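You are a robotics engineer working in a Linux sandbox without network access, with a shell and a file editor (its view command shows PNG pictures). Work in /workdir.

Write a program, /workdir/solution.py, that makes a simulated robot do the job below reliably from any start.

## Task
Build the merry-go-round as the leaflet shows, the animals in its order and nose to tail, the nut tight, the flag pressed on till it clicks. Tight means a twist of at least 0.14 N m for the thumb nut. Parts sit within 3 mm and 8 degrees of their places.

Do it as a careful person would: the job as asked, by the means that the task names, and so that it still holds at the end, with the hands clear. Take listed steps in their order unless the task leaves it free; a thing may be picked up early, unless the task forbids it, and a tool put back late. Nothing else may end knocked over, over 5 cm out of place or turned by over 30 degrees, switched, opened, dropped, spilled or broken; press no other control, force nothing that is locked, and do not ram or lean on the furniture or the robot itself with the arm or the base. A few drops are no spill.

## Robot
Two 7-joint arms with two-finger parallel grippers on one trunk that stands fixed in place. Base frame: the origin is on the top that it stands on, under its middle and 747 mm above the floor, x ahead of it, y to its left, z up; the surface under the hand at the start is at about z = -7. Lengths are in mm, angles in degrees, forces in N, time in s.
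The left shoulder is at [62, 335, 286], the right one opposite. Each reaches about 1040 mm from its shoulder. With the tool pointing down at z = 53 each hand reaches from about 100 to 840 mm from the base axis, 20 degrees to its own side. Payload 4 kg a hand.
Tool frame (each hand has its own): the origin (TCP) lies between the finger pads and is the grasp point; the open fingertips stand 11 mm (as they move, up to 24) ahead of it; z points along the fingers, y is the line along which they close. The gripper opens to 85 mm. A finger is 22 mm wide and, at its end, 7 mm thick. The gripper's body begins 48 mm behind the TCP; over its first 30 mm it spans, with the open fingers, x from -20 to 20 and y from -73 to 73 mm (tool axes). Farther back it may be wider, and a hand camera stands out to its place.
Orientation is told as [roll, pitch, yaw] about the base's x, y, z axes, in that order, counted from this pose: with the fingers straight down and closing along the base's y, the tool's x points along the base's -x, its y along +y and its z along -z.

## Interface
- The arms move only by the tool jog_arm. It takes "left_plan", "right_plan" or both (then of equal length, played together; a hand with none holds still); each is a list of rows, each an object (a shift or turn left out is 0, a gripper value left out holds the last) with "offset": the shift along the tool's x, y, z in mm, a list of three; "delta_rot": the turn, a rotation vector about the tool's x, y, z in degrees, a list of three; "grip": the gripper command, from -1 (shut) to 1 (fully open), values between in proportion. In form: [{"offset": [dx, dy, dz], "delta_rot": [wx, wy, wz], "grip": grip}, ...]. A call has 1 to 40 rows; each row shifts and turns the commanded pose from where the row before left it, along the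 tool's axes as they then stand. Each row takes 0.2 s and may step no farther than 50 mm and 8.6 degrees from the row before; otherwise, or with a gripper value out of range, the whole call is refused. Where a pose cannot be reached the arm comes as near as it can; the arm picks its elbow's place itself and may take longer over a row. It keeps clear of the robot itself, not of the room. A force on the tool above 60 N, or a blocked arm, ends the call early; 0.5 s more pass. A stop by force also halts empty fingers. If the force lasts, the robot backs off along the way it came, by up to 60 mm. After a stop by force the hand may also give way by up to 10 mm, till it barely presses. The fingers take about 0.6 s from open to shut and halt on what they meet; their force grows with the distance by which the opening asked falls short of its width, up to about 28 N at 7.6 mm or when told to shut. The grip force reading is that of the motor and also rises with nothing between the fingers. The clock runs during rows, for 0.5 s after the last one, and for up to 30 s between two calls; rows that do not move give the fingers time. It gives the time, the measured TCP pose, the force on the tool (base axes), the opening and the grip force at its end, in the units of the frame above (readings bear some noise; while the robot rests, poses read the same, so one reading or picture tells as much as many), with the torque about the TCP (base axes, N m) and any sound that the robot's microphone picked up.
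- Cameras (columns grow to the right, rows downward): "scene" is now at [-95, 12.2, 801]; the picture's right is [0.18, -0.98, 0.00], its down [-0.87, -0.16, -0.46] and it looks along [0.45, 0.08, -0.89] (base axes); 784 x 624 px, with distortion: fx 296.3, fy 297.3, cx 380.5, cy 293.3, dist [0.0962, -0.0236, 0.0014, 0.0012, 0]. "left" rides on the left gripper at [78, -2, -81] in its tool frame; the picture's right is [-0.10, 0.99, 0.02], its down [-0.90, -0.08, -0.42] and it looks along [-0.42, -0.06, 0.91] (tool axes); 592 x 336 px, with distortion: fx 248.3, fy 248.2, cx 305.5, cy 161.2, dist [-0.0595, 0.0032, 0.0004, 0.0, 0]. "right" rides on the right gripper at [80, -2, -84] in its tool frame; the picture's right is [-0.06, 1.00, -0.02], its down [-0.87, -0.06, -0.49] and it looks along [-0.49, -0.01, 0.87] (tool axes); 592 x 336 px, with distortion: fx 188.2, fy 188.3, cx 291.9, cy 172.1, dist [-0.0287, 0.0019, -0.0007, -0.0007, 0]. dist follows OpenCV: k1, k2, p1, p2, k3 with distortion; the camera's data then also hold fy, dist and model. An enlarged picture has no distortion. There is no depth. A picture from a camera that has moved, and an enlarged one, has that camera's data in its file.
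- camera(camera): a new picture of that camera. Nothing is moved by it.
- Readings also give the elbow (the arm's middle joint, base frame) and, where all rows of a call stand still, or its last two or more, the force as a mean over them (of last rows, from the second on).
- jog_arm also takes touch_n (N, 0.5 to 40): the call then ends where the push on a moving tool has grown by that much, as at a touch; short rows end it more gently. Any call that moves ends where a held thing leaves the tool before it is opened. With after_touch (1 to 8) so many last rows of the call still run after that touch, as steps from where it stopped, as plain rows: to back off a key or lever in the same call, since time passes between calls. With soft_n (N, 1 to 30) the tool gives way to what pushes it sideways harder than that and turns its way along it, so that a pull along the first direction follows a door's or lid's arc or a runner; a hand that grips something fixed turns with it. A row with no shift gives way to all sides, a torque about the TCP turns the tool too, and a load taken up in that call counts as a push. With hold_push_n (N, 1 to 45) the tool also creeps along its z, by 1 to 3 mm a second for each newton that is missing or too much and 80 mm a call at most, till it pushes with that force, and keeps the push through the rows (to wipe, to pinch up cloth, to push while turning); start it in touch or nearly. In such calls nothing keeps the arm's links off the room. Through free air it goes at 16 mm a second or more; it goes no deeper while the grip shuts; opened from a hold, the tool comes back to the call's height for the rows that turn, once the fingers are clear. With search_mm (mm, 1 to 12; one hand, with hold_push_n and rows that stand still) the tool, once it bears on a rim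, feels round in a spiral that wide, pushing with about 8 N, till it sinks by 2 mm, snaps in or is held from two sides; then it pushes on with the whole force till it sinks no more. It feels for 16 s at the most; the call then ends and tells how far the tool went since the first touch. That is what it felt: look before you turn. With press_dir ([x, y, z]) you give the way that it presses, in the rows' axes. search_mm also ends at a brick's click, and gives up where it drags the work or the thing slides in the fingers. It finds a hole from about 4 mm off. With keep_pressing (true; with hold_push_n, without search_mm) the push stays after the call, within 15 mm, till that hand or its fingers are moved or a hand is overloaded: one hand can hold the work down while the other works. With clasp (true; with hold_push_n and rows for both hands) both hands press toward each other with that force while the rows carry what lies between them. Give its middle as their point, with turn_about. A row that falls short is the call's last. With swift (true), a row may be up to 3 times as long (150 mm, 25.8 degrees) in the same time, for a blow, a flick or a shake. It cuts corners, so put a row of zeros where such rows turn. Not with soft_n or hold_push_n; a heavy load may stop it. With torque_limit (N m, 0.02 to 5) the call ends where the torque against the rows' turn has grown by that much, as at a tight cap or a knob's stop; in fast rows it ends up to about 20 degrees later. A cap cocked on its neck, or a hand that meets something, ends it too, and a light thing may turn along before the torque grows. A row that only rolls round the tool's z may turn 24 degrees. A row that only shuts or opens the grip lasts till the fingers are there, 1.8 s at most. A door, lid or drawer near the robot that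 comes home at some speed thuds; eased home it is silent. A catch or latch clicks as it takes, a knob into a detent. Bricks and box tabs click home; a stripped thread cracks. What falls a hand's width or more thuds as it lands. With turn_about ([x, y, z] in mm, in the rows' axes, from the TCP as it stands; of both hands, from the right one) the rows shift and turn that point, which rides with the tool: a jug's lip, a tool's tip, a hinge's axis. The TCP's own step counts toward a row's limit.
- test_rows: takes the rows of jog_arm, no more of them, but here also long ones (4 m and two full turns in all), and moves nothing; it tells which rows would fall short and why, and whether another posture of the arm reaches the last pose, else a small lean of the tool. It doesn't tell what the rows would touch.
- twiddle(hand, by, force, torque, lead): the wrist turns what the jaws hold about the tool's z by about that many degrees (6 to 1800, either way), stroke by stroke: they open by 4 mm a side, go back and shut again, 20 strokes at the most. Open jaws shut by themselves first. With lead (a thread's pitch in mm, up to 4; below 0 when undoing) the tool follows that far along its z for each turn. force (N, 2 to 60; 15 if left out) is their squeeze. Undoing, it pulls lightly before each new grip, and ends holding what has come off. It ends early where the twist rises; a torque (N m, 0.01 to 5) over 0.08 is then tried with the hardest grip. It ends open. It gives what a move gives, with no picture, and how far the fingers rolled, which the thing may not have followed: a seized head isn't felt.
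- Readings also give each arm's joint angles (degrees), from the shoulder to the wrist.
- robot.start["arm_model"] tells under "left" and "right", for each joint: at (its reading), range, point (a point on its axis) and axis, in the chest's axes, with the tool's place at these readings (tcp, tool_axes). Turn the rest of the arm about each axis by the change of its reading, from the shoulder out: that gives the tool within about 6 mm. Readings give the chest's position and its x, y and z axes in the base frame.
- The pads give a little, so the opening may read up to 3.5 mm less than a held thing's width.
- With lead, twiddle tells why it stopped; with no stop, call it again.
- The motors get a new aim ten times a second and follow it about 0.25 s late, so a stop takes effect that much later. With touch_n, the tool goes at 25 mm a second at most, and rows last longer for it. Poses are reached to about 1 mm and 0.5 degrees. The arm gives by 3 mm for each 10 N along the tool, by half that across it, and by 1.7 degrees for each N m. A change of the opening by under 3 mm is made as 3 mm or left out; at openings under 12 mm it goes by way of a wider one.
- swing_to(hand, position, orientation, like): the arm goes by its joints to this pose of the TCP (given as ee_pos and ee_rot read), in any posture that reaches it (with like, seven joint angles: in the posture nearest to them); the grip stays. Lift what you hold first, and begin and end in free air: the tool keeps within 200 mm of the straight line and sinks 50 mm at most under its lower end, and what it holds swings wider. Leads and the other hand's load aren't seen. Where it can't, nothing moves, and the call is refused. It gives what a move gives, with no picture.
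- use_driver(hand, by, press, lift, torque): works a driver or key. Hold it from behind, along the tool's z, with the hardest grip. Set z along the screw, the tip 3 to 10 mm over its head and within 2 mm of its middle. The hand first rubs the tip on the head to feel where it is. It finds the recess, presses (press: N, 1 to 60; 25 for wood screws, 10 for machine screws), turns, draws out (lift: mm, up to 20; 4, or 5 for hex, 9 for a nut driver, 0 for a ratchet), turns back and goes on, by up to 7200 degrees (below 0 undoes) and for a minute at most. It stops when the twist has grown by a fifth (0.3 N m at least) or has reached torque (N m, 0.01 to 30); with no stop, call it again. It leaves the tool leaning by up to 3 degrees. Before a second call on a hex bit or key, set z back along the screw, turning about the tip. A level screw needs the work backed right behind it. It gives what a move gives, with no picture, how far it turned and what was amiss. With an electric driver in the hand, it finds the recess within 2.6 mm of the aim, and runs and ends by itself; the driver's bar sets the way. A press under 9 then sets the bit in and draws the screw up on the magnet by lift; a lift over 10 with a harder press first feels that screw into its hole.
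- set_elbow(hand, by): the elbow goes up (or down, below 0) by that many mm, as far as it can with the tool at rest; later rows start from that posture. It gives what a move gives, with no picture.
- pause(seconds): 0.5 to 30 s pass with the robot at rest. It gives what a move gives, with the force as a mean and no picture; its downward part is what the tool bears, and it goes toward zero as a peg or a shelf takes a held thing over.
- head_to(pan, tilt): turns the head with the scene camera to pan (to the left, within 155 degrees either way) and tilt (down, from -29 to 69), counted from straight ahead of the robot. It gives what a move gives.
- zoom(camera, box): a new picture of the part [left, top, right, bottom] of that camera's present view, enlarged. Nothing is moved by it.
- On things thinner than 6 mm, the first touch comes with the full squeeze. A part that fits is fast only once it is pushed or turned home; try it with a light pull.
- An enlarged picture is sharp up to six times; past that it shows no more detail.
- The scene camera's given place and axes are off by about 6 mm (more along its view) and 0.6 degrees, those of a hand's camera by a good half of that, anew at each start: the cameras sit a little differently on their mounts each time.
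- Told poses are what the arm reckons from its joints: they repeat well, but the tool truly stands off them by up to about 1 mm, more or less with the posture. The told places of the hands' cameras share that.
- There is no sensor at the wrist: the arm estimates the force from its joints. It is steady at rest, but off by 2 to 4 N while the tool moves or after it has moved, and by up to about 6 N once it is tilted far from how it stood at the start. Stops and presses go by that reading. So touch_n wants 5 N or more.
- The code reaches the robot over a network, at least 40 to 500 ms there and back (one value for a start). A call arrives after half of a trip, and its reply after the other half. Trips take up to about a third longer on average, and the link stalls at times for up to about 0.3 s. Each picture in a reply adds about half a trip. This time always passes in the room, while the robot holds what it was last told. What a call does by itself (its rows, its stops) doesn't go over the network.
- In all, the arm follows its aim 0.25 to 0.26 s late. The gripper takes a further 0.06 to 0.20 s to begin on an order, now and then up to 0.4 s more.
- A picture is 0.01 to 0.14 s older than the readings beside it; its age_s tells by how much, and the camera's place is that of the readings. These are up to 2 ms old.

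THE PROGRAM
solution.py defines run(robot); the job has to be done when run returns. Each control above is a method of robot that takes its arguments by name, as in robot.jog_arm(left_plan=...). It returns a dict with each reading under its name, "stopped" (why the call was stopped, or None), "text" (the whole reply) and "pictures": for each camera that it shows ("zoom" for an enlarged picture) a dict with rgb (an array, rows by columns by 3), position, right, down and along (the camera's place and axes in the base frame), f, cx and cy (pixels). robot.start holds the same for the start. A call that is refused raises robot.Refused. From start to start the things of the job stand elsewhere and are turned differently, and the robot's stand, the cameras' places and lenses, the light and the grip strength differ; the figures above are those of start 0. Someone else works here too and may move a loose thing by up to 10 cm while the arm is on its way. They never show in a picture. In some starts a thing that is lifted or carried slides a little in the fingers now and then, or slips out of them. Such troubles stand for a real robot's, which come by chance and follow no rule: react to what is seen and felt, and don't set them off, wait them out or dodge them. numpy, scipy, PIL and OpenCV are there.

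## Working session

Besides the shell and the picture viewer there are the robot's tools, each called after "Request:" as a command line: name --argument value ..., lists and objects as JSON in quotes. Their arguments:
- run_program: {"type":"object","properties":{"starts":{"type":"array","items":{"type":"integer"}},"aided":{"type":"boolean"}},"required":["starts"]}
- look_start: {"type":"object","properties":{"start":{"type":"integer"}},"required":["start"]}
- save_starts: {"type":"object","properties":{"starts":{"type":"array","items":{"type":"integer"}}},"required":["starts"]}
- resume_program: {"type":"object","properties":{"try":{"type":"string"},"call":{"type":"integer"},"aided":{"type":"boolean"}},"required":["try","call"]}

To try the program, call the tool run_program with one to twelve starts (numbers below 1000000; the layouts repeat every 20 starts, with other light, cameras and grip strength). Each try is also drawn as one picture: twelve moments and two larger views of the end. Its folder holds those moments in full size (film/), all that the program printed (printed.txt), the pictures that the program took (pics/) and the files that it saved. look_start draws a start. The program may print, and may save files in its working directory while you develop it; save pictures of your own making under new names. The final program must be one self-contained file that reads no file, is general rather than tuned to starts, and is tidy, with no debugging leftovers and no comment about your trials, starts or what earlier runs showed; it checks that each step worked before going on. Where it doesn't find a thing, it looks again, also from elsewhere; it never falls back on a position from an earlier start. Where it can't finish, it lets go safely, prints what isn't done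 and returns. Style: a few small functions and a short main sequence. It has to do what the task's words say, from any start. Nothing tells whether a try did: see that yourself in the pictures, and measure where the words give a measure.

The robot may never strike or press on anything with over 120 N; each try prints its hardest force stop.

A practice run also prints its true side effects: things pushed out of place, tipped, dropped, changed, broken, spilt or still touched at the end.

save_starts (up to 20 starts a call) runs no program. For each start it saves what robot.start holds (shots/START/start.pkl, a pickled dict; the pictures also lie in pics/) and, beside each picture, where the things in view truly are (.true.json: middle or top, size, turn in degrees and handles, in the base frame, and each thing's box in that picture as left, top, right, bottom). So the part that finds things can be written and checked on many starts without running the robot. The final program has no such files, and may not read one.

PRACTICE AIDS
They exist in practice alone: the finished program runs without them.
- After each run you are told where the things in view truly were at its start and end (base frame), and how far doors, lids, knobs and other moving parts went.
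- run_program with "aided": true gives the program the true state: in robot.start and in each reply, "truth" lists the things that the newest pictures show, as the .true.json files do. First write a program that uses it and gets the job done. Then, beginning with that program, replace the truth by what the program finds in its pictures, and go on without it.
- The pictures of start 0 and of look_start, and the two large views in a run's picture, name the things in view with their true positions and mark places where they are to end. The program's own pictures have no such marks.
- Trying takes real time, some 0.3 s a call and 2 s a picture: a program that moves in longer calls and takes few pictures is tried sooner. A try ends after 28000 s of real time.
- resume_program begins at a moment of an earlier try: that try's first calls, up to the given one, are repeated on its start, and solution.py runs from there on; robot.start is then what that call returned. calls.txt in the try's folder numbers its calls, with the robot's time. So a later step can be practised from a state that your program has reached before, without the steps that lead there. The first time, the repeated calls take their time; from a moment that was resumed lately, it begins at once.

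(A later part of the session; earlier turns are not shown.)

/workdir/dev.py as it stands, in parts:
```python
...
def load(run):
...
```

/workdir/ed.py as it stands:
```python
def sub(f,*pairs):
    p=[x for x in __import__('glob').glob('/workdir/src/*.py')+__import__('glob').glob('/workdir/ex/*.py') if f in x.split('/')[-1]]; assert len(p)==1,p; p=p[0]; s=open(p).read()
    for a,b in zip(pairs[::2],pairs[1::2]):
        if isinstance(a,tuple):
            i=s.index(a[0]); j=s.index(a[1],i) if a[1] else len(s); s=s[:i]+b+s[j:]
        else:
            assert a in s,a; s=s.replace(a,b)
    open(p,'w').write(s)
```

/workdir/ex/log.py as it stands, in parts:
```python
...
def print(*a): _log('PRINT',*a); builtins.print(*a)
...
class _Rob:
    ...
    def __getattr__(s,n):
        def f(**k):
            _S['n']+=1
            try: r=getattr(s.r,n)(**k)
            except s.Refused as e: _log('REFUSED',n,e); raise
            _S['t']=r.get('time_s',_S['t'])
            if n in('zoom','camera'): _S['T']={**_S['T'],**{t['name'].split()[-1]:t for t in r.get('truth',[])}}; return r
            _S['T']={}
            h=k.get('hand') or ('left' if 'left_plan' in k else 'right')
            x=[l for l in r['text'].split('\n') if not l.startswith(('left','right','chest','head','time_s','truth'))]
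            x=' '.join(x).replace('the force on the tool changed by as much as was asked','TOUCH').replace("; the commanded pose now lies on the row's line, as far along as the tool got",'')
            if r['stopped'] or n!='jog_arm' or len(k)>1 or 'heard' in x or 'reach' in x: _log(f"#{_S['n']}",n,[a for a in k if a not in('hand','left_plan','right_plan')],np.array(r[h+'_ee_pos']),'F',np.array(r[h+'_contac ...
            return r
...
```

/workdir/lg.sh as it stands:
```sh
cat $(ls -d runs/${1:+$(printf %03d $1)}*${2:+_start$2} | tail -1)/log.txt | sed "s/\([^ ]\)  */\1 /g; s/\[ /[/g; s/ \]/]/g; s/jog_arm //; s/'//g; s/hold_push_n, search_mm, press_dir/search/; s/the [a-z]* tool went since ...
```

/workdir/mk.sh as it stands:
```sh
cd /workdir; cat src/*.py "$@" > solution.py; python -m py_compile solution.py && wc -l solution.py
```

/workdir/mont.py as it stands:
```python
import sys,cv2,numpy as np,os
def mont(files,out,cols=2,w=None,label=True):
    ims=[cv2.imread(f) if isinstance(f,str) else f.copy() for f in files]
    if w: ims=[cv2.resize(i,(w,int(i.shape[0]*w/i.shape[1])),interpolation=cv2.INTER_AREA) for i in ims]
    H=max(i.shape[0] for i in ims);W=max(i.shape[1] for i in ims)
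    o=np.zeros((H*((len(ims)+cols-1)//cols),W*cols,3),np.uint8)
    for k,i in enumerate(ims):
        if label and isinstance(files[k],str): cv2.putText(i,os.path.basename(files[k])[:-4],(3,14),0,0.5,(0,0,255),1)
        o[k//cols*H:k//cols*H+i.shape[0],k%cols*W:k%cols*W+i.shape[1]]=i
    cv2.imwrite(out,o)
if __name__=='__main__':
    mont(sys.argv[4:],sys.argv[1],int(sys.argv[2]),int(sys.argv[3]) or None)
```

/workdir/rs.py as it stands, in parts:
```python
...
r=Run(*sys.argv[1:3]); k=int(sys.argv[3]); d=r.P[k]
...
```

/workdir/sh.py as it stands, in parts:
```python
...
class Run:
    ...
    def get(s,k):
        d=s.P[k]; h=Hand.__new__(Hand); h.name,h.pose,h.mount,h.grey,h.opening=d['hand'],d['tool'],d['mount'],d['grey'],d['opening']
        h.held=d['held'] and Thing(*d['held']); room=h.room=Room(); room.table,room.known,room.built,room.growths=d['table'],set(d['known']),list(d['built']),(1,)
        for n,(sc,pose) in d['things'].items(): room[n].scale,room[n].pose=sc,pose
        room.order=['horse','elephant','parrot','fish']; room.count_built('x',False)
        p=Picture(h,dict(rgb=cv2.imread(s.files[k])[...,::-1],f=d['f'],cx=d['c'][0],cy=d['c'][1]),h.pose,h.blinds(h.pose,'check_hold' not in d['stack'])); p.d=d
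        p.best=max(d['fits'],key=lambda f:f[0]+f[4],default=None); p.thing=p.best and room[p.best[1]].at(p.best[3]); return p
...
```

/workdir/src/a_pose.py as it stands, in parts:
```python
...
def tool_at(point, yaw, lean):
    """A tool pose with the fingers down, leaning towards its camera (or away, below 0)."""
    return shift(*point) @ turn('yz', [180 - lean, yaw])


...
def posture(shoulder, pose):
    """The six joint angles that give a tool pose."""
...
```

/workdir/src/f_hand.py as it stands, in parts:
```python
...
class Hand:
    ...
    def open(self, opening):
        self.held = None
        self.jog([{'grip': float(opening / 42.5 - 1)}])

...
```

View /workdir/runs/038_start9/film.png

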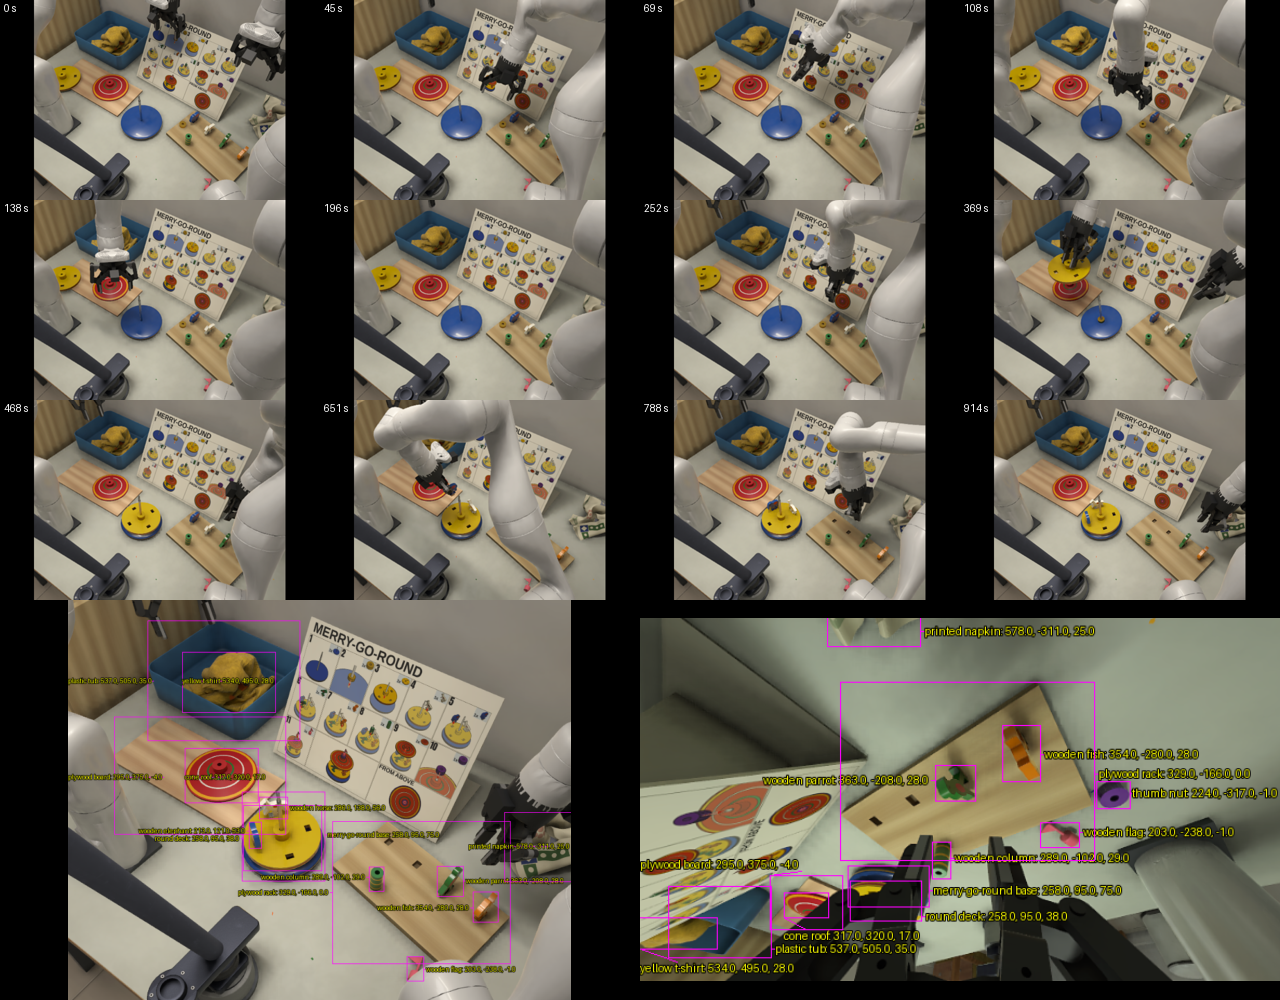

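```bash
cd /workdir && python - <<'E'
from ed import sub
sub('log.py',"""            x=[l for l in r['text']""","""            builtins.print(_S['n'],int(_S['t']),h[0],n[:3],len(k.get(h+'_plan',[])),np.int32(r[h+'_ee_pos']),np.int32(r[h+'_joint angles']),np.int32(r[h+'_elbow']),file=_J)
            x=[l for l in r['text']""","_P=[]\n","_P=[]; _J=open('joints.txt','w',buffering=1)\n")
E
cat rs.py; cat ex/res.py | cut -c1-200 | head -20; python rs.py 38 9 94 4 1 && bash mk.sh ex/res.py ex/log.py
```

```text
# rs.py RUN START K NSKIP : state of picture K as a resume prelude
from sh import *
r=Run(*sys.argv[1:3]); k=int(sys.argv[3]); d=r.P[k]
S=dict(things={n:(float(s),None if p is None else p.tolist()) for n,(s,p) in d['things'].items()},known=d['known'],built=d['built'],table=float(d['table']),
  hands={h:[(e['mount'].tolist(),np.array(e['grey']).tolist()) for e in r.P if e['hand']==h][-1] for h in('left','right')},base0=next(e for e in r.P if 'rack' in e['known'])['things']['base'][1].tolist())
open('ex/res.py','w').write(f'''
_R={S!r}
def prepare(left,right):
    room=left.room; room.measure(Thing('base',_R['things']['base'][0],np.array(_R['base0']))); left.parking, right.parking = post(left), post(right)
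    for n,(s,p) in _R['things'].items(): room[n].scale,room[n].pose=s,np.array(p)
    room.known,room.built,room.table,room.order=_R['known'],_R['built'],_R['table'],['horse','elephant','parrot','fish']; room.count_built('x',False)
    for h in left,right: h.mount,h.grey=map(np.array,_R['hands'][h.name])
_att=attempt; _skip=[{sys.argv[4]}]
def attempt(*a):
    _skip[0]-=1
    return _skip[0]>=0 or _skip[0]>=-{sys.argv[5] if len(sys.argv)>5 else 99} and _att(*a)
''')
print('resume at call',d['n']-1,d['stack'],d['built'],d['held'] and d['held'][0])

_R={'things': {'base': (0.9623403846110234, [[-0.6892313809995789, -0.7245413055481353, 0.0, 270.866701007448], [0.724541305548136, -0.6892313809995781, 0.0, -84.9620246059692], [0.0, 0.0, 1.0, -1.703
def prepare(left,right):
    room=left.room; room.measure(Thing('base',_R['things']['base'][0],np.array(_R['base0']))); left.parking, right.parking = post(left), post(right)
    for n,(s,p) in _R['things'].items(): room[n].scale,room[n].pose=s,np.array(p)
    room.known,room.built,room.table,room.order=_R['known'],_R['built'],_R['table'],['horse','elephant','parrot','fish']; room.count_built('x',False)
    for h in left,right: h.mount,h.grey=map(np.array,_R['hands'][h.name])
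_att=attempt; _skip=[6]
def attempt(*a):
    _skip[0]-=1
    return _skip[0]>=0 or _skip[0]>=-5 and _att(*a)
resume at call 366 ['mount', 'is_seated', 'glance'] ['base', 'collar', 'deck', 'horse'] None
1540 solution.py
```

Request:
resume_program --try "038_start9" --call 366

```text
start 9: the program ran to its end; ended at 964 s after 122 calls; force stops 0; side effects: none; picture: runs/039_start9/film.png
truly, at the start (base frame, mm): merry-go-round base middle [258.0, 95.0, 75.0], turned -97.0 degrees; round deck middle [227.0, 518.0, 15.0], turned 46.0 degrees; cone roof middle [317.0, 320.0, 17.0], turned -144.0 degrees; wooden horse middle [375.0, -137.0, 29.0], turned 171.0 degrees; wooden elephant middle [385.0, -66.0, 26.0], turned 171.0 degrees; wooden parrot middle [363.0, -208.0, 28.0], turned -9.0 degrees; wooden fish middle [354.0, -280.0, 28.0], turned 171.0 degrees; brass collar middle [341.0, -43.0, 12.0], turned 57.0 degrees; wooden column middle [289.0, -102.0, 29.0], turned -59.0 degrees; thumb nut middle [224.0, -317.0, -1.0], turned -175.0 degrees; wooden flag middle [203.0, -238.0, -1.0], turned 103.0 degrees; leaflet middle [539.0, 74.0, 125.0], turned -89.0 degrees; plywood rack middle [329.0, -166.0, 0.0], turned -99.0 degrees; printed napkin middle [578.0, -311.0, 25.0], its own corners [[614.0, -287.0, 0.0], [596.0, -384.0, 6.0], [496.0, -265.0, 37.0], [569.0, -228.0, -7.0]], 18% lying open; plywood board middle [296.0, 375.0, -4.0], turned -87.0 degrees; yellow t-shirt middle [534.0, 495.0, 28.0], its own corners (two of the hem, then the upper outer ends) [[613.0, 503.0, -2.0], [541.0, 492.0, -2.0], [481.0, 592.0, -3.0], [592.0, 421.0, -3.0]], the middle of its top edge [449.0, 515.0, 1.0], 20% lying open
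truly, at the end (base frame, mm): merry-go-round base middle [258.0, 95.0, 75.0], turned -97.0 degrees; round deck middle [258.0, 95.0, 38.0], turned 56.0 degrees; cone roof middle [317.0, 320.0, 17.0], turned -144.0 degrees; wooden horse middle [286.0, 138.0, 56.0], turned 146.0 degrees; wooden elephant middle [213.0, 121.0, 53.0], turned -124.0 degrees; wooden parrot middle [363.0, -208.0, 28.0], turned -9.0 degrees; wooden fish middle [354.0, -280.0, 28.0], turned 171.0 degrees; wooden column middle [289.0, -102.0, 29.0], turned -59.0 degrees; thumb nut middle [224.0, -317.0, -1.0], turned -175.0 degrees; wooden flag middle [203.0, -238.0, -1.0], turned 103.0 degrees; plywood rack middle [329.0, -166.0, 0.0], turned -99.0 degrees; printed napkin middle [578.0, -311.0, 25.0], its own corners [[614.0, -287.0, 0.0], [596.0, -384.0, 6.0], [496.0, -265.0, 37.0], [569.0, -228.0, -7.0]], 18% lying open; plywood board middle [295.0, 375.0, -4.0], turned -87.0 degrees; yellow t-shirt middle [534.0, 495.0, 28.0], its own corners (two of the hem, then the upper outer ends) [[613.0, 503.0, -2.0], [541.0, 492.0, -2.0], [481.0, 592.0, -3.0], [592.0, 421.0, -3.0]], the middle of its top edge [449.0, 515.0, 1.0], 20% lying open; plastic tub middle [537.0, 505.0, 35.0], turned -88.0 degrees; leaflet middle [539.0, 74.0, 125.0], turned -89.0 degrees
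Trying again: the right hand fell short of its aim.
Trying again: the right hand was stopped on its way.
Trying again: the right hand was stopped on its way.
Trying again: the right hand was stopped on its way.
Trying again: the right hand was stopped on its way.
Trying again: the right hand was stopped on its way.
Trying again: the right hand fell short of its aim.
Trying again: the right hand was stopped on its way.
Not done: mount parrot, mount fish, mount column, mount horse, mount elephant, mount parrot, mount fish, mount roof, mount nut, tighten nut, mount flag, press flag
Stopped: the right hand was stopped on its way.
```

```bash
cd /workdir && head -22 runs/039_start9/joints.txt | sed 's/  */ /g'; bash lg.sh 39 9 | head -6; python - <<'E'
import pickle,glob
s=pickle.load(open(sorted(glob.glob('shots/*/start.pkl'))[0],'rb'))
m=s['arm_model']['right']
print(m if not isinstance(m,dict) else {k:v for k,v in m.items()})
E
```

```text
3 697 r jog 12 [ 382 -145 149] [ -5 52 -77 104 -126 -85 171] [ 388 -372 546]
4 698 r set 0 [ 382 -145 149] [ -3 48 -71 104 -130 -80 174] [ 369 -359 570]
5 699 r jog 1 [ 379 -162 149] [ -6 49 -73 105 -129 -82 175] [ 373 -375 563]
6 700 r set 0 [ 379 -161 149] [ -6 49 -73 105 -129 -82 175] [ 373 -375 563]
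8 705 r jog 12 [ 374 -210 144] [ -23 44 -69 109 -140 -69 132] [ 321 -453 591]
9 707 r set 0 [ 373 -210 144] [ 7 25 -17 110 -173 -55 168] [ 235 -313 667]
10 710 r jog 12 [ 378 -250 146] [ -33 30 -50 115 -167 -50 108] [ 230 -450 651]
11 711 r set 0 [ 378 -250 146] [ -29 28 -44 115 -171 -50 113] [ 225 -430 659]
12 713 r jog 2 [ 380 -257 148] [ -34 29 -48 115 -170 -50 102] [ 221 -450 654]
13 714 r set 0 [ 380 -257 148] [ -31 27 -42 115 -174 -49 106] [ 218 -433 662]
15 745 r jog 1 [ 380 -257 148] [ -31 27 -42 115 -174 -49 106] [ 218 -433 662]
16 748 r jog 12 [322 8 102] [ 5 52 -58 98 -153 -56 87] [ 390 -308 544]
17 750 r set 0 [322 8 103] [ 14 43 -38 99 -172 -51 105] [ 341 -264 591]
18 751 r jog 1 [301 35 95] [ 16 47 -43 96 -167 -53 100] [ 357 -248 573]
19 752 r set 0 [301 34 95] [ 17 46 -41 97 -169 -52 102] [ 351 -244 577]
21 755 r jog 1 [299 34 95] [ 17 46 -41 97 -170 -51 101] [ 350 -244 579]
22 755 r jog 1 [298 33 95] [ 16 46 -42 98 -168 -52 100] [ 353 -248 575]
23 756 r jog 1 [300 34 96] [ 15 47 -45 97 -166 -52 98] [ 360 -253 571]
24 759 r jog 9 [287 38 62] [ 13 54 -52 100 -154 -49 87] [ 392 -259 534]
25 762 r jog 10 [287 39 57] [ 13 55 -52 100 -153 -48 87] [ 394 -257 530]
26 767 r jog 24 [319 108 57] [ 36 71 -59 62 -133 -92 147] [ 383 -100 427]
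27 768 r jog 2 [317 108 74] [ 36 69 -60 61 -134 -93 147] [ 380 -103 435]
714 locate parrot p1 0.85 [363.3 -209.1 28.7] y-10 t0.0
714 is_seated parrot False [261.3 239.4 -25.9 0 0 96.7]
753 glance deck True p2 0.80 d[-1.4 -1 0] y-17.5
759 #24 [touch_n] [287.4 38.6 62.9] F [-1.3 0.9 -0.6] w 0.0 
762 #25 [touch_n] [287.7 39.1 57.5] F [-1.4 0.7 0.5] w 0.0 : TOUCH
768 #26 [hold_push_n, press_dir] [319.2 108 57.3] F [0.5 0.4 6.4] w 0.0 
{'at': [28.89, 34.03, 65.1, 84.12, -30.88, 81.42, -143.0], 'range': [[-175.0, 175.0], [-126.0, 126.0], [-175.0, 175.0], [2.0, 145.0], [-175.0, 175.0], [-117.0, 117.0], [-175.0, 175.0]], 'point': [[60.0, -330.0, -128.3], [62.6, -334.7, 0.0], [168.8, -283.4, 174.4], [274.8, -221.9, 345.5], [442.3, -341.1, 311.1], [526.1, -404.0, 295.2], [526.1, -403.9, 127.8]], 'axis': [[0.0, 0.0, 1.0], [-0.4831, 0.8756, 0.0], [-0.4901, -0.2704, -0.8287], [0.4548, 0.7317, -0.5077], [-0.79, 0.5947, 0.1495], [0.6014, 0.799, -0.0003], [0.0004, 0.0, 1.0]], 'slides': [False, False, False, False, False, False, False], 'tcp': [526.1, -403.9, -14.3], 'tool_axes': [[-1.0, -0.0006, 0.0004], [-0.0006, 1.0, 0.0], [-0.0004, 0.0, -1.0]]}
```

```bash
cd /workdir && cat > st4.py <<'E'
from dev import *
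for f in sum([sorted(glob.glob(f'runs/{int(r):03d}_start*/log.pkl')) for r in sys.argv[1:]],[]):
    P=pickle.load(open(f,'rb')); out=[]
    for d in P:
        q=posture(np.array([60,330*(1 if d['hand']=='left' else -1),286]),d['tool'])
        s=f"{d['hand'][0]}{int(d['t'])}{d['stack'][-1][:2]}({q[3]:.0f},{q[4]:.0f})"
        if (abs(q[3])>85 or q[4]<24) and (not out or out[-1].split('(')[1]!=s.split('(')[1]): out.append(s)
    print(f.split('/')[1],' '.join(out))
E
python st4.py 38
```

```text
038_start12 
038_start14 
038_start17 
038_start18 
038_start19 
038_start20 r1135ch(53,20)
038_start21 
038_start23 
038_start6 r908se(-2,20)
038_start7 r582ch(64,21)
038_start8 
038_start9 
```

```bash
cd /workdir && for s in 9 12 23 6 8 17; do echo "$s: $(grep -E 'set_elbow|swing_to' runs/038_start$s/log.txt | awk '{printf "%s%s ", $1, ($3=="swing_to"?"S":"")}')"; done; X="spot " bash lg.sh 38 9 | awk '$1>560 && $1<695' | cut -c1-150
```

```text
9: 11S 19S 49 52 116 119 126 146 153 162 165 214 232 478 481 484 533 546 614 620 623 647 680 686 689 693 701 703 710 742 749 754 756 793 798 801 826 836 839 850 854 857 864 872 876 878 
12: 11S 19S 47 60 63 68 83 94 121 124 132 161 163 177 262 279 282 284 350 503 592 609 781 860 864 867 922 935 1038 1042 1056 1058 1100 1104 1131 1175 1178 1181 1198 1245 1378 1465 1535 1576 1579 1825 1847 1850 1914 1927 1978 
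23: 11S 20S 48 51 54 57 75 83 86 89 92 132 140 170 173 455 544 546 554 556 564 567 570 572 574 585 588 594 599 601 639 642 664 671 681 697 700 703 705 707 714 719 774 777 787 794 799 801 838 840 871 875 883 891 895 898 902 904 906 917 921 928 932 934 965 972 975 1000 1002 1005 1007 1018 1021 1028 1032 1034 1065 1072 1076 1100 1102 1104 1106 1119 
6: 11S 19S 49 52 56 100 103 111 114 118 121 134 141 144 154 158 161 163 175 178 181 252 293 296 382 443 447 474 626 628 642 694 769 780 796 813 888S 
8: 11S 20S 50 53 74 131 134 138 170 184 226 246 348 350 542 587 690 715 774 849 884 887 891 976 995 1089 1092 1164 1501 1503 1520 1885 1997 2001 2004 2007 2028 
17: 11S 19S 48 51 55 83 87 97 130 133 141 170 174 351 354 523 526 580 586 592 658 661 664 668 724 728 732 740 787 790 861 977 982 985 988 1003 1046 1056 1085 1225 1374 1646 1650 
589 glance deck True p83 0.91 d[-1 0.3 0] y72.6
596 #307 [touch_n] [315.7 74.8 62.3] F [0.7 -1.7 -0.7] w 0.0 
599 #308 [touch_n] [316 75.4 57.6] F [-1.3 -0.7 1.7] w 0.0 : TOUCH
605 #309 [hold_push_n, press_dir] [238.8 33.8 57.4] F [1.9 1.5 3.8] w 0.0 
607 stroke deck right (180, 22) (90, 22) 8
614 #314 set_elbow [by] [282.7 29.7 197.3] F [-0.5 -1.5 0.3] w 0.0 
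614 look deck (120, 15) p84 0.87 [259 94.5 54.6] y-16 t0.4 err[0 -0.5 16.6] y-16 t0
620 #317 set_elbow [by] [317.3 75.3 199.2] F [-0.2 -1.1 0.9] w 0.0 
623 #319 set_elbow [by] [326.7 84.8 198.4] F [0.5 -0.6 0.4] w 0.0 
623 look deck (179, 15) p85 0.84 [258.9 94.2 54.8] y-17 t0.5 err[-0.1 -0.8 16.8] y-16 t0
623 locate deck p85 0.86 [259.1 94.2 55] y-17 t0.0 err[0.1 -0.8 17] y-16 t0
633 glance elephant True p86 0.92 d[-0.3 0.3 -0] y170.7
639 #329 [touch_n] [367.6 -64.5 48.4] F [-1.1 1.9 0] w 23.9 
640 pick elephant (170, -22) w10.4 [7.4 -0.8 26.4]
647 #334 set_elbow [by] [291.6 182.8 145.1] F [-1.3 1.5 -0.6] w 10.4 
648 glance deck True p87 0.89 d[0 0.2 0] y-16.8
655 check_hold p88 own0.93 both0.89>0.89/2 fix0.86[0.4 0 -0.3] d[-0.6 0.7 0.3 0.1 0.3 -0.1] [272 143.7 82.2] y163 t0.4 err[-0 -0.3 0.2] y163 t0
655 glance deck True p91 0.79 d[0.1 0.4 0] y-16.7
672 #353 [touch_n] [254.5 149.1 74.3] F [-2.1 2 1.8] w 10.4 : TOUCH
672 lower elephant True (163, -22) short 0.1
674 place deck
680 #358 set_elbow [by] [281.1 103.5 236.5] F [-1 -0.9 -0.8] w 24.8 
680 look elephant (119, 0) p92 0.81 [271 142.8 54.9] y162 t0.6 err[-0 -1.2 1.9] y163 t0
686 #361 set_elbow [by] [283.4 120.6 219.6] F [-0.3 0.2 -0.6] w 24.8 
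689 #363 set_elbow [by] [285.7 136.7 202] F [-0.9 0.9 -0.4] w 24.8 
693 #365 set_elbow [by] [286.2 153 183.1] F [-0.9 1.6 -1.2] w 24.8 
693 look elephant (-120, 0) p93 0.86 [271.2 143.8 54.6] y163 t1.0 err[0.2 -0.2 1.6] y163 t0
693 locate elephant p93 0.85 [270.7 143.4 53.2] y163 t0.0 err[-0.3 -0.6 0.2] y163 t0
693 glance deck True p94 0.85 d[-1 -1.6 0] y-17.7
693 is_seated elephant True [0.8 0.1 0.3 0 0 0.5]
```

```bash
cd /workdir && bash lg.sh 38 23 | awk '$1>480 && $1<560' | cut -c1-150; bash lg.sh 38 12 | awk '$1>1790 && $1<1830' | cut -c1-150; python - <<'E'
from dev import *
sh=np.array([60,-330,286])
print(posture(sh,tool_at((238.8,33.8,57.4),90,22)),posture(sh,tool_at((316,75,57.4),180,22)))
print(posture(sh,tool_at((446,-62,25),-6,-3)),posture(sh,tool_at((274,-133,175),-6,-3)))
E
```

```text
487 locate horse p82 0.85 [322.4 -193.5 25.2] y172 t0.0 err[0.4 -0.5 0.2] y172 t0
487 is_seated horse False [222.1 194 -23.4 0 0 -82.8]
518 glance deck True p83 0.95 d[-0.3 -0.5 -0] y164.6
524 #265 [touch_n] [294.2 44.3 59.1] F [2.1 -0.9 0.8] w 0.0 
527 #266 [touch_n] [293.2 44.4 52.6] F [1.1 -0.7 7] w 0.0 
534 #267 [hold_push_n, press_dir] [225.8 5 52.7] F [3.9 -0.1 3.4] w 0.0 
536 stroke deck right (180, 22) (90, 22) 8
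556 locate deck p85 0.86 [239.5 61.1 32.6] y168 t0.0 err[0.5 1.1 -0.4] y-12 t0
1799 #816 twiddle [by, torque, lead] [280.1 71.2 166.2] F [-0.7 -1.1 -1.3] w 44.0 fingers rolled: 420.0 strokes: 5 stopped: the twist at the wrist ros
1808 locate nut p196 0.93 [280.2 71 147.5] y-136 t0.0 err[0.2 -0 1.5] y155 t0
1808 glance roof True p197 0.97 d[0.1 0.2 0] y-1.0
1808 is_seated nut True [-0.2 -0.2 1.7 0 0 0]
1827 locate flag p199 0.72 [430.6 -67.4 10.2] y-99 t73.3 err[-0.4 0.6 1.2] y-99 t74
1827 is_seated flag False [174.6 -135 -151.6 -3.8 -73.2 -5.2]
[ 54.19  31.15 132.6   98.38  12.8   47.63] [47.44 49.56 83.51 17.98 63.39 37.  ]
[  33.52   44.47   98.9     3.03   38.98 -142.88] [  40.32   10.09  123.38    2.89   48.64 -135.63]
```

```bash
cd /workdir && bash lg.sh 38 6 | awk '$1>740 && $1<1010' | cut -c1-190; python sh.py 4 38:6 113 114 117 119 38:18 56 38:21 52 53 54
```

```text
741 #408 [touch_n] [142.8 99.6 59.4] F [-1.7 -0.7 -0.5] w 0.0 
744 #409 [touch_n] [143.3 99.8 52.5] F [-2 -1.3 3.9] w 0.0 
750 #410 [hold_push_n, press_dir] [144.8 181.5 52.4] F [-1.3 -3.3 7.1] w 0.0 
752 stroke deck right (140, 22) (-130, 22) 8
770 locate deck p106 0.83 [102 140.6 50.2] y176 t0.0 err[-0 -0.4 17.2] y177 t0
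782 glance elephant True p107 0.92 d[0.7 0.1 -0] y3.4
788 #431 [touch_n] [344.9 -210.7 44.7] F [-0.7 -1.2 1] w 24.0 
789 pick elephant (3, -36) w9.6 [-0.9 -0.2 26.1]
796 glance deck True p108 0.85 d[-0.3 -0.5 0] y176.6
805 check_hold p109 own0.79 both0.36>0.52/2 fix0.87[-0.1 -1.9 -0] d[0.2 0.1 -5.9 0.1 0.3 -0.3] [101.4 91.8 71.9] y-4 t0.4 err[1.4 -0.2 -2.1] y-3 t2
805 glance deck True p112 0.74 d[0 0.4 0] y176.5
828 #456 [touch_n] [115.2 92.4 71.1] F [-1.4 -1.9 4.1] w 9.6 
828 lower elephant False (-3, -36) short -5.1
834 glance deck True p113 0.87 d[-0.1 0.2 0] y175.6
842 check_hold p114 own0.68 both0.09>0.49/2 fix0.87[-0.7 -1.5 -0.3] d[-7 -0.4 6.6 -0.5 18 0.1] [98.4 93.1 82.8] y-5 t17.8 err[-0.6 0.1 1.8] y-4 t3
842 glance deck True p117 0.75 d[0.5 -0.5 0] y175.5
860 #478 [touch_n] [109 92.5 83.1] F [-1.3 -1.4 1.8] w 9.6 : TOUCH
860 lower elephant False (-4, -18) short 9.2
864 glance deck True p118 0.80 d[0.1 1.1 0] y176.2
871 check_hold p119 own0.79 both0.31>0.45/2 fix0.86[0.1 -1.9 -0.2] d[-8 -0.2 1.1 -0.9 22.5 0.6] [100.5 94.2 76.1] y-3 t22.6 err[-2.5 0.2 4.1] y-3 t22
871 glance deck True p122 0.90 d[-0.1 -0.4 0] y176.1
888 travel TROUBLE the right hand has no clear way
888 place TROUBLE the right hand has no clear way
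888 PRINT Trying again: the right hand has no clear way.
906 #501 [touch_n] [328.4 -212.2 58.6] F [-0.8 -2 2.1] w 9.6 : TOUCH
906 lower elephant False (3, 5) short 6.8
931 locate elephant p126 0.80 [332.3 -210.2 25] y3 t79.3 err[0.3 -0.2 1] y2 t79
931 is_seated elephant False [271 -284.8 -10.8 4.2 -79.3 5.2]
931 drag elephant False (139, 15)
931 drag elephant False (-109, 30)
931 PRINT Trying again: the elephant cannot be taken as it lies.
978 locate elephant p128 0.80 [331.9 -209.9 25.2] y2 t79.1 err[-0.1 0.1 1.2] y2 t79
978 is_seated elephant False [270.5 -284.5 -10.7 4.5 -79 5.3]
978 drag elephant False (-80, 15)
978 drag elephant False (-109, 30)
978 PRINT Trying again: the elephant cannot be taken as it lies.
```

View /workdir/v/a.png

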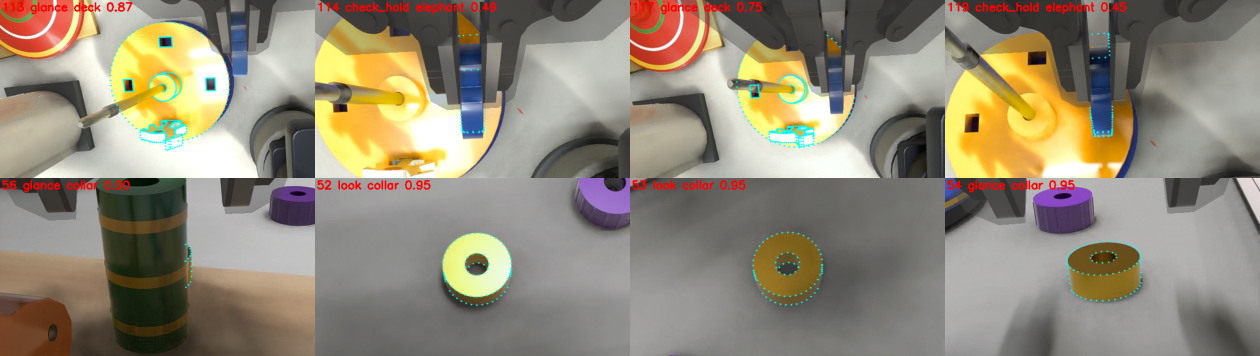

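```bash
cd /workdir && X="set_elbow\|spot " bash lg.sh 38 21 | awk '$1>60 && $1<400' | grep -v "look base" | cut -c1-170; python st2.py 38 | cut -c1-150;  python sh.py 3 38:6 109 111 116 121 110 114
```

```text
113 calibrate right s=0.947 table -3.8 [249.4 7.8 72.4] y3 t0.0 err[0.4 -1.2 0.4] y-79 t0
113 note_tub [array([402., 980., 850., 1318]), [505.0, 449.0, 40.0], [318.0, 243.0, 88.0]]
126 read_leaflet [horse, elephant, parrot, fish]
207 calibrate left s=0.947 table -3.1 [249 9.3 73.1] y1 t0.0 err[0 0.3 1.1] y-79 t0
286 look collar (179, 0) p52 0.94 [399.3 -54.2 0.1] y0 t0.6 err[0.3 -2.2 -0.9] y-87 t0
301 look collar (-20, 0) p53 0.94 [399.5 -54.1 -0.6] y-1 t0.3 err[0.5 -2.1 -1.6] y-87 t0
301 locate collar p53 0.95 [399.2 -54 1.6] y54 t0.0 err[0.2 -2 0.6] y-87 t0
301 is_seated collar False [150.2 -63.3 -18.9 0 0 0]
324 glance collar True p54 0.95 d[0.8 -1.9 -0] y54.3
332 #158 [touch_n] [401.4 -63.9 24.3] F [-0.9 0.3 -0.2] w 38.3 
333 pick TROUBLE the fingers missed the collar
333 PRINT Trying again: the fingers missed the collar.
341 look collar (119, 15) p55 0.96 [399.6 -28.4 -0.6] y13 t0.4 err[-0.4 -1.4 -1.6] y-130 t0
352 look collar (-119, 0) p56 0.96 [399.9 -29 -0.3] y-1 t0.5 err[-0.1 -2 -1.3] y-130 t0
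352 locate collar p56 0.96 [400.3 -29.2 1.6] y30 t0.0 err[0.3 -2.2 0.6] y-130 t0
352 is_seated collar False [151.3 -38.5 -18.9 0 0 0]
355 look nut (-120, 0) p57 0.88 [372.1 -1.1 1.1] y1 t0.4 err[1.1 -2.1 -0.9] y116 t0
365 look nut (119, 15) p58 0.89 [371.2 -0.2 0.8] y-0 t0.4 err[0.2 -1.2 -1.2] y116 t0
365 locate nut p58 0.89 [372.5 -0.9 3] y129 t0.0 err[1.5 -1.9 1] y116 t0
379 glance collar True p59 0.92 d[0.3 -2.9 -0] y29.6
386 #183 [touch_n] [400.9 -39.3 23.9] F [-1.3 -1.3 1.7] w 38.9 
387 pick collar (100, 36) w23.9 [7.3 -0.9 22.6]
394 glance base True p60 0.83 d[0.7 -1.4 0] y-1.9
398 check_hold p61 own0.89 both0.80>0.85/2 fix0.83[0.3 -1.9 -0.3] d[0.4 2 -1.1 -0.3 0.1 0] [247.8 7.9 173.6] y67 t0.3 err[2.8 -2.1 -0.4] y-93 t0
398 glance base True p64 0.83 d[-0.1 -0.4 0] y-1.9
038_start12 r n50 [0.  0.4] sd[0.6 0.4] [-179, -59, 20, -60, 39, -39, -139, 0] l n3 [-0.3 -0.1] sd[0.  0.3] 
038_start14 r n44 [0.3 0.4] sd[1.2 0.5] [-179, -59, 20, -20, 20, -20, 139, -59] l n2 [-0.8  0.6] sd[1.1 0.1] 
038_start17 r n48 [ 0.  -0.2] sd[0.5 0.5] [-179, -60, 20, -20, 39, -40, 140, -60] l n4 [0.2 0.4] sd[0.4 0.2] 
038_start18 r n34 [ 1.3 -0.7] sd[0.2 0.4] [179, -39, 19, -59, 39, -80, -139, -19] 
038_start19 r n38 [-0.1  0.3] sd[0.4 0.3] [-160, -40, 20, 0, 0, 0, 160, 140] l n4 [ 0.1 -0.9] sd[1.  0.6] 
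038_start20 r n45 [-0.4 -0.6] sd[0.9 0.4] [179, -39, 20, -20, 0, -79, -160, 0] l n2 [ 0.4 -0.4] sd[0.2 0.1] 
038_start21 r n50 [ 0.8 -0.2] sd[0.9 1.6] [-159, -19, 19, -20, 0, -80, -160, -20] l n3 [-0.5  0. ] sd[0.2 0.9] 
038_start23 r n18 [-0.1 -0.3] sd[0.6 0.2] [-159, -40, 19, 0, 0, -20, 140, -59] l n2 [-0.6 -1.5] sd[1.  0.8] 
038_start6 r n17 [0.1 0.6] sd[0.2 0.3] [-179, -19, 60, -20, -159, -59, 140, 0, -159, -19, 100, 0, -120, -60, 60] l n4 [-0.2 -0.3] sd[0.4 0.1] 
038_start7 r n49 [-0.5 -0.2] sd[0.7 0.7] [-160, -20, 0, 0, 0, -59, -160, -19] l n8 [-0.2 -0.2] sd[0.3 0.5] 
038_start8 r n44 [0.1 0.5] sd[0.4 0.4] [-160, -40, 19, 0, 0, -79, -160, -59] l n4 [ 0.  -0.4] sd[0.7 0.5] 
038_start9 r n18 [0.7 0.7] sd[0.3 0.9] [-179, -59, 20, -20, -60, -79, -99, -59] 
```

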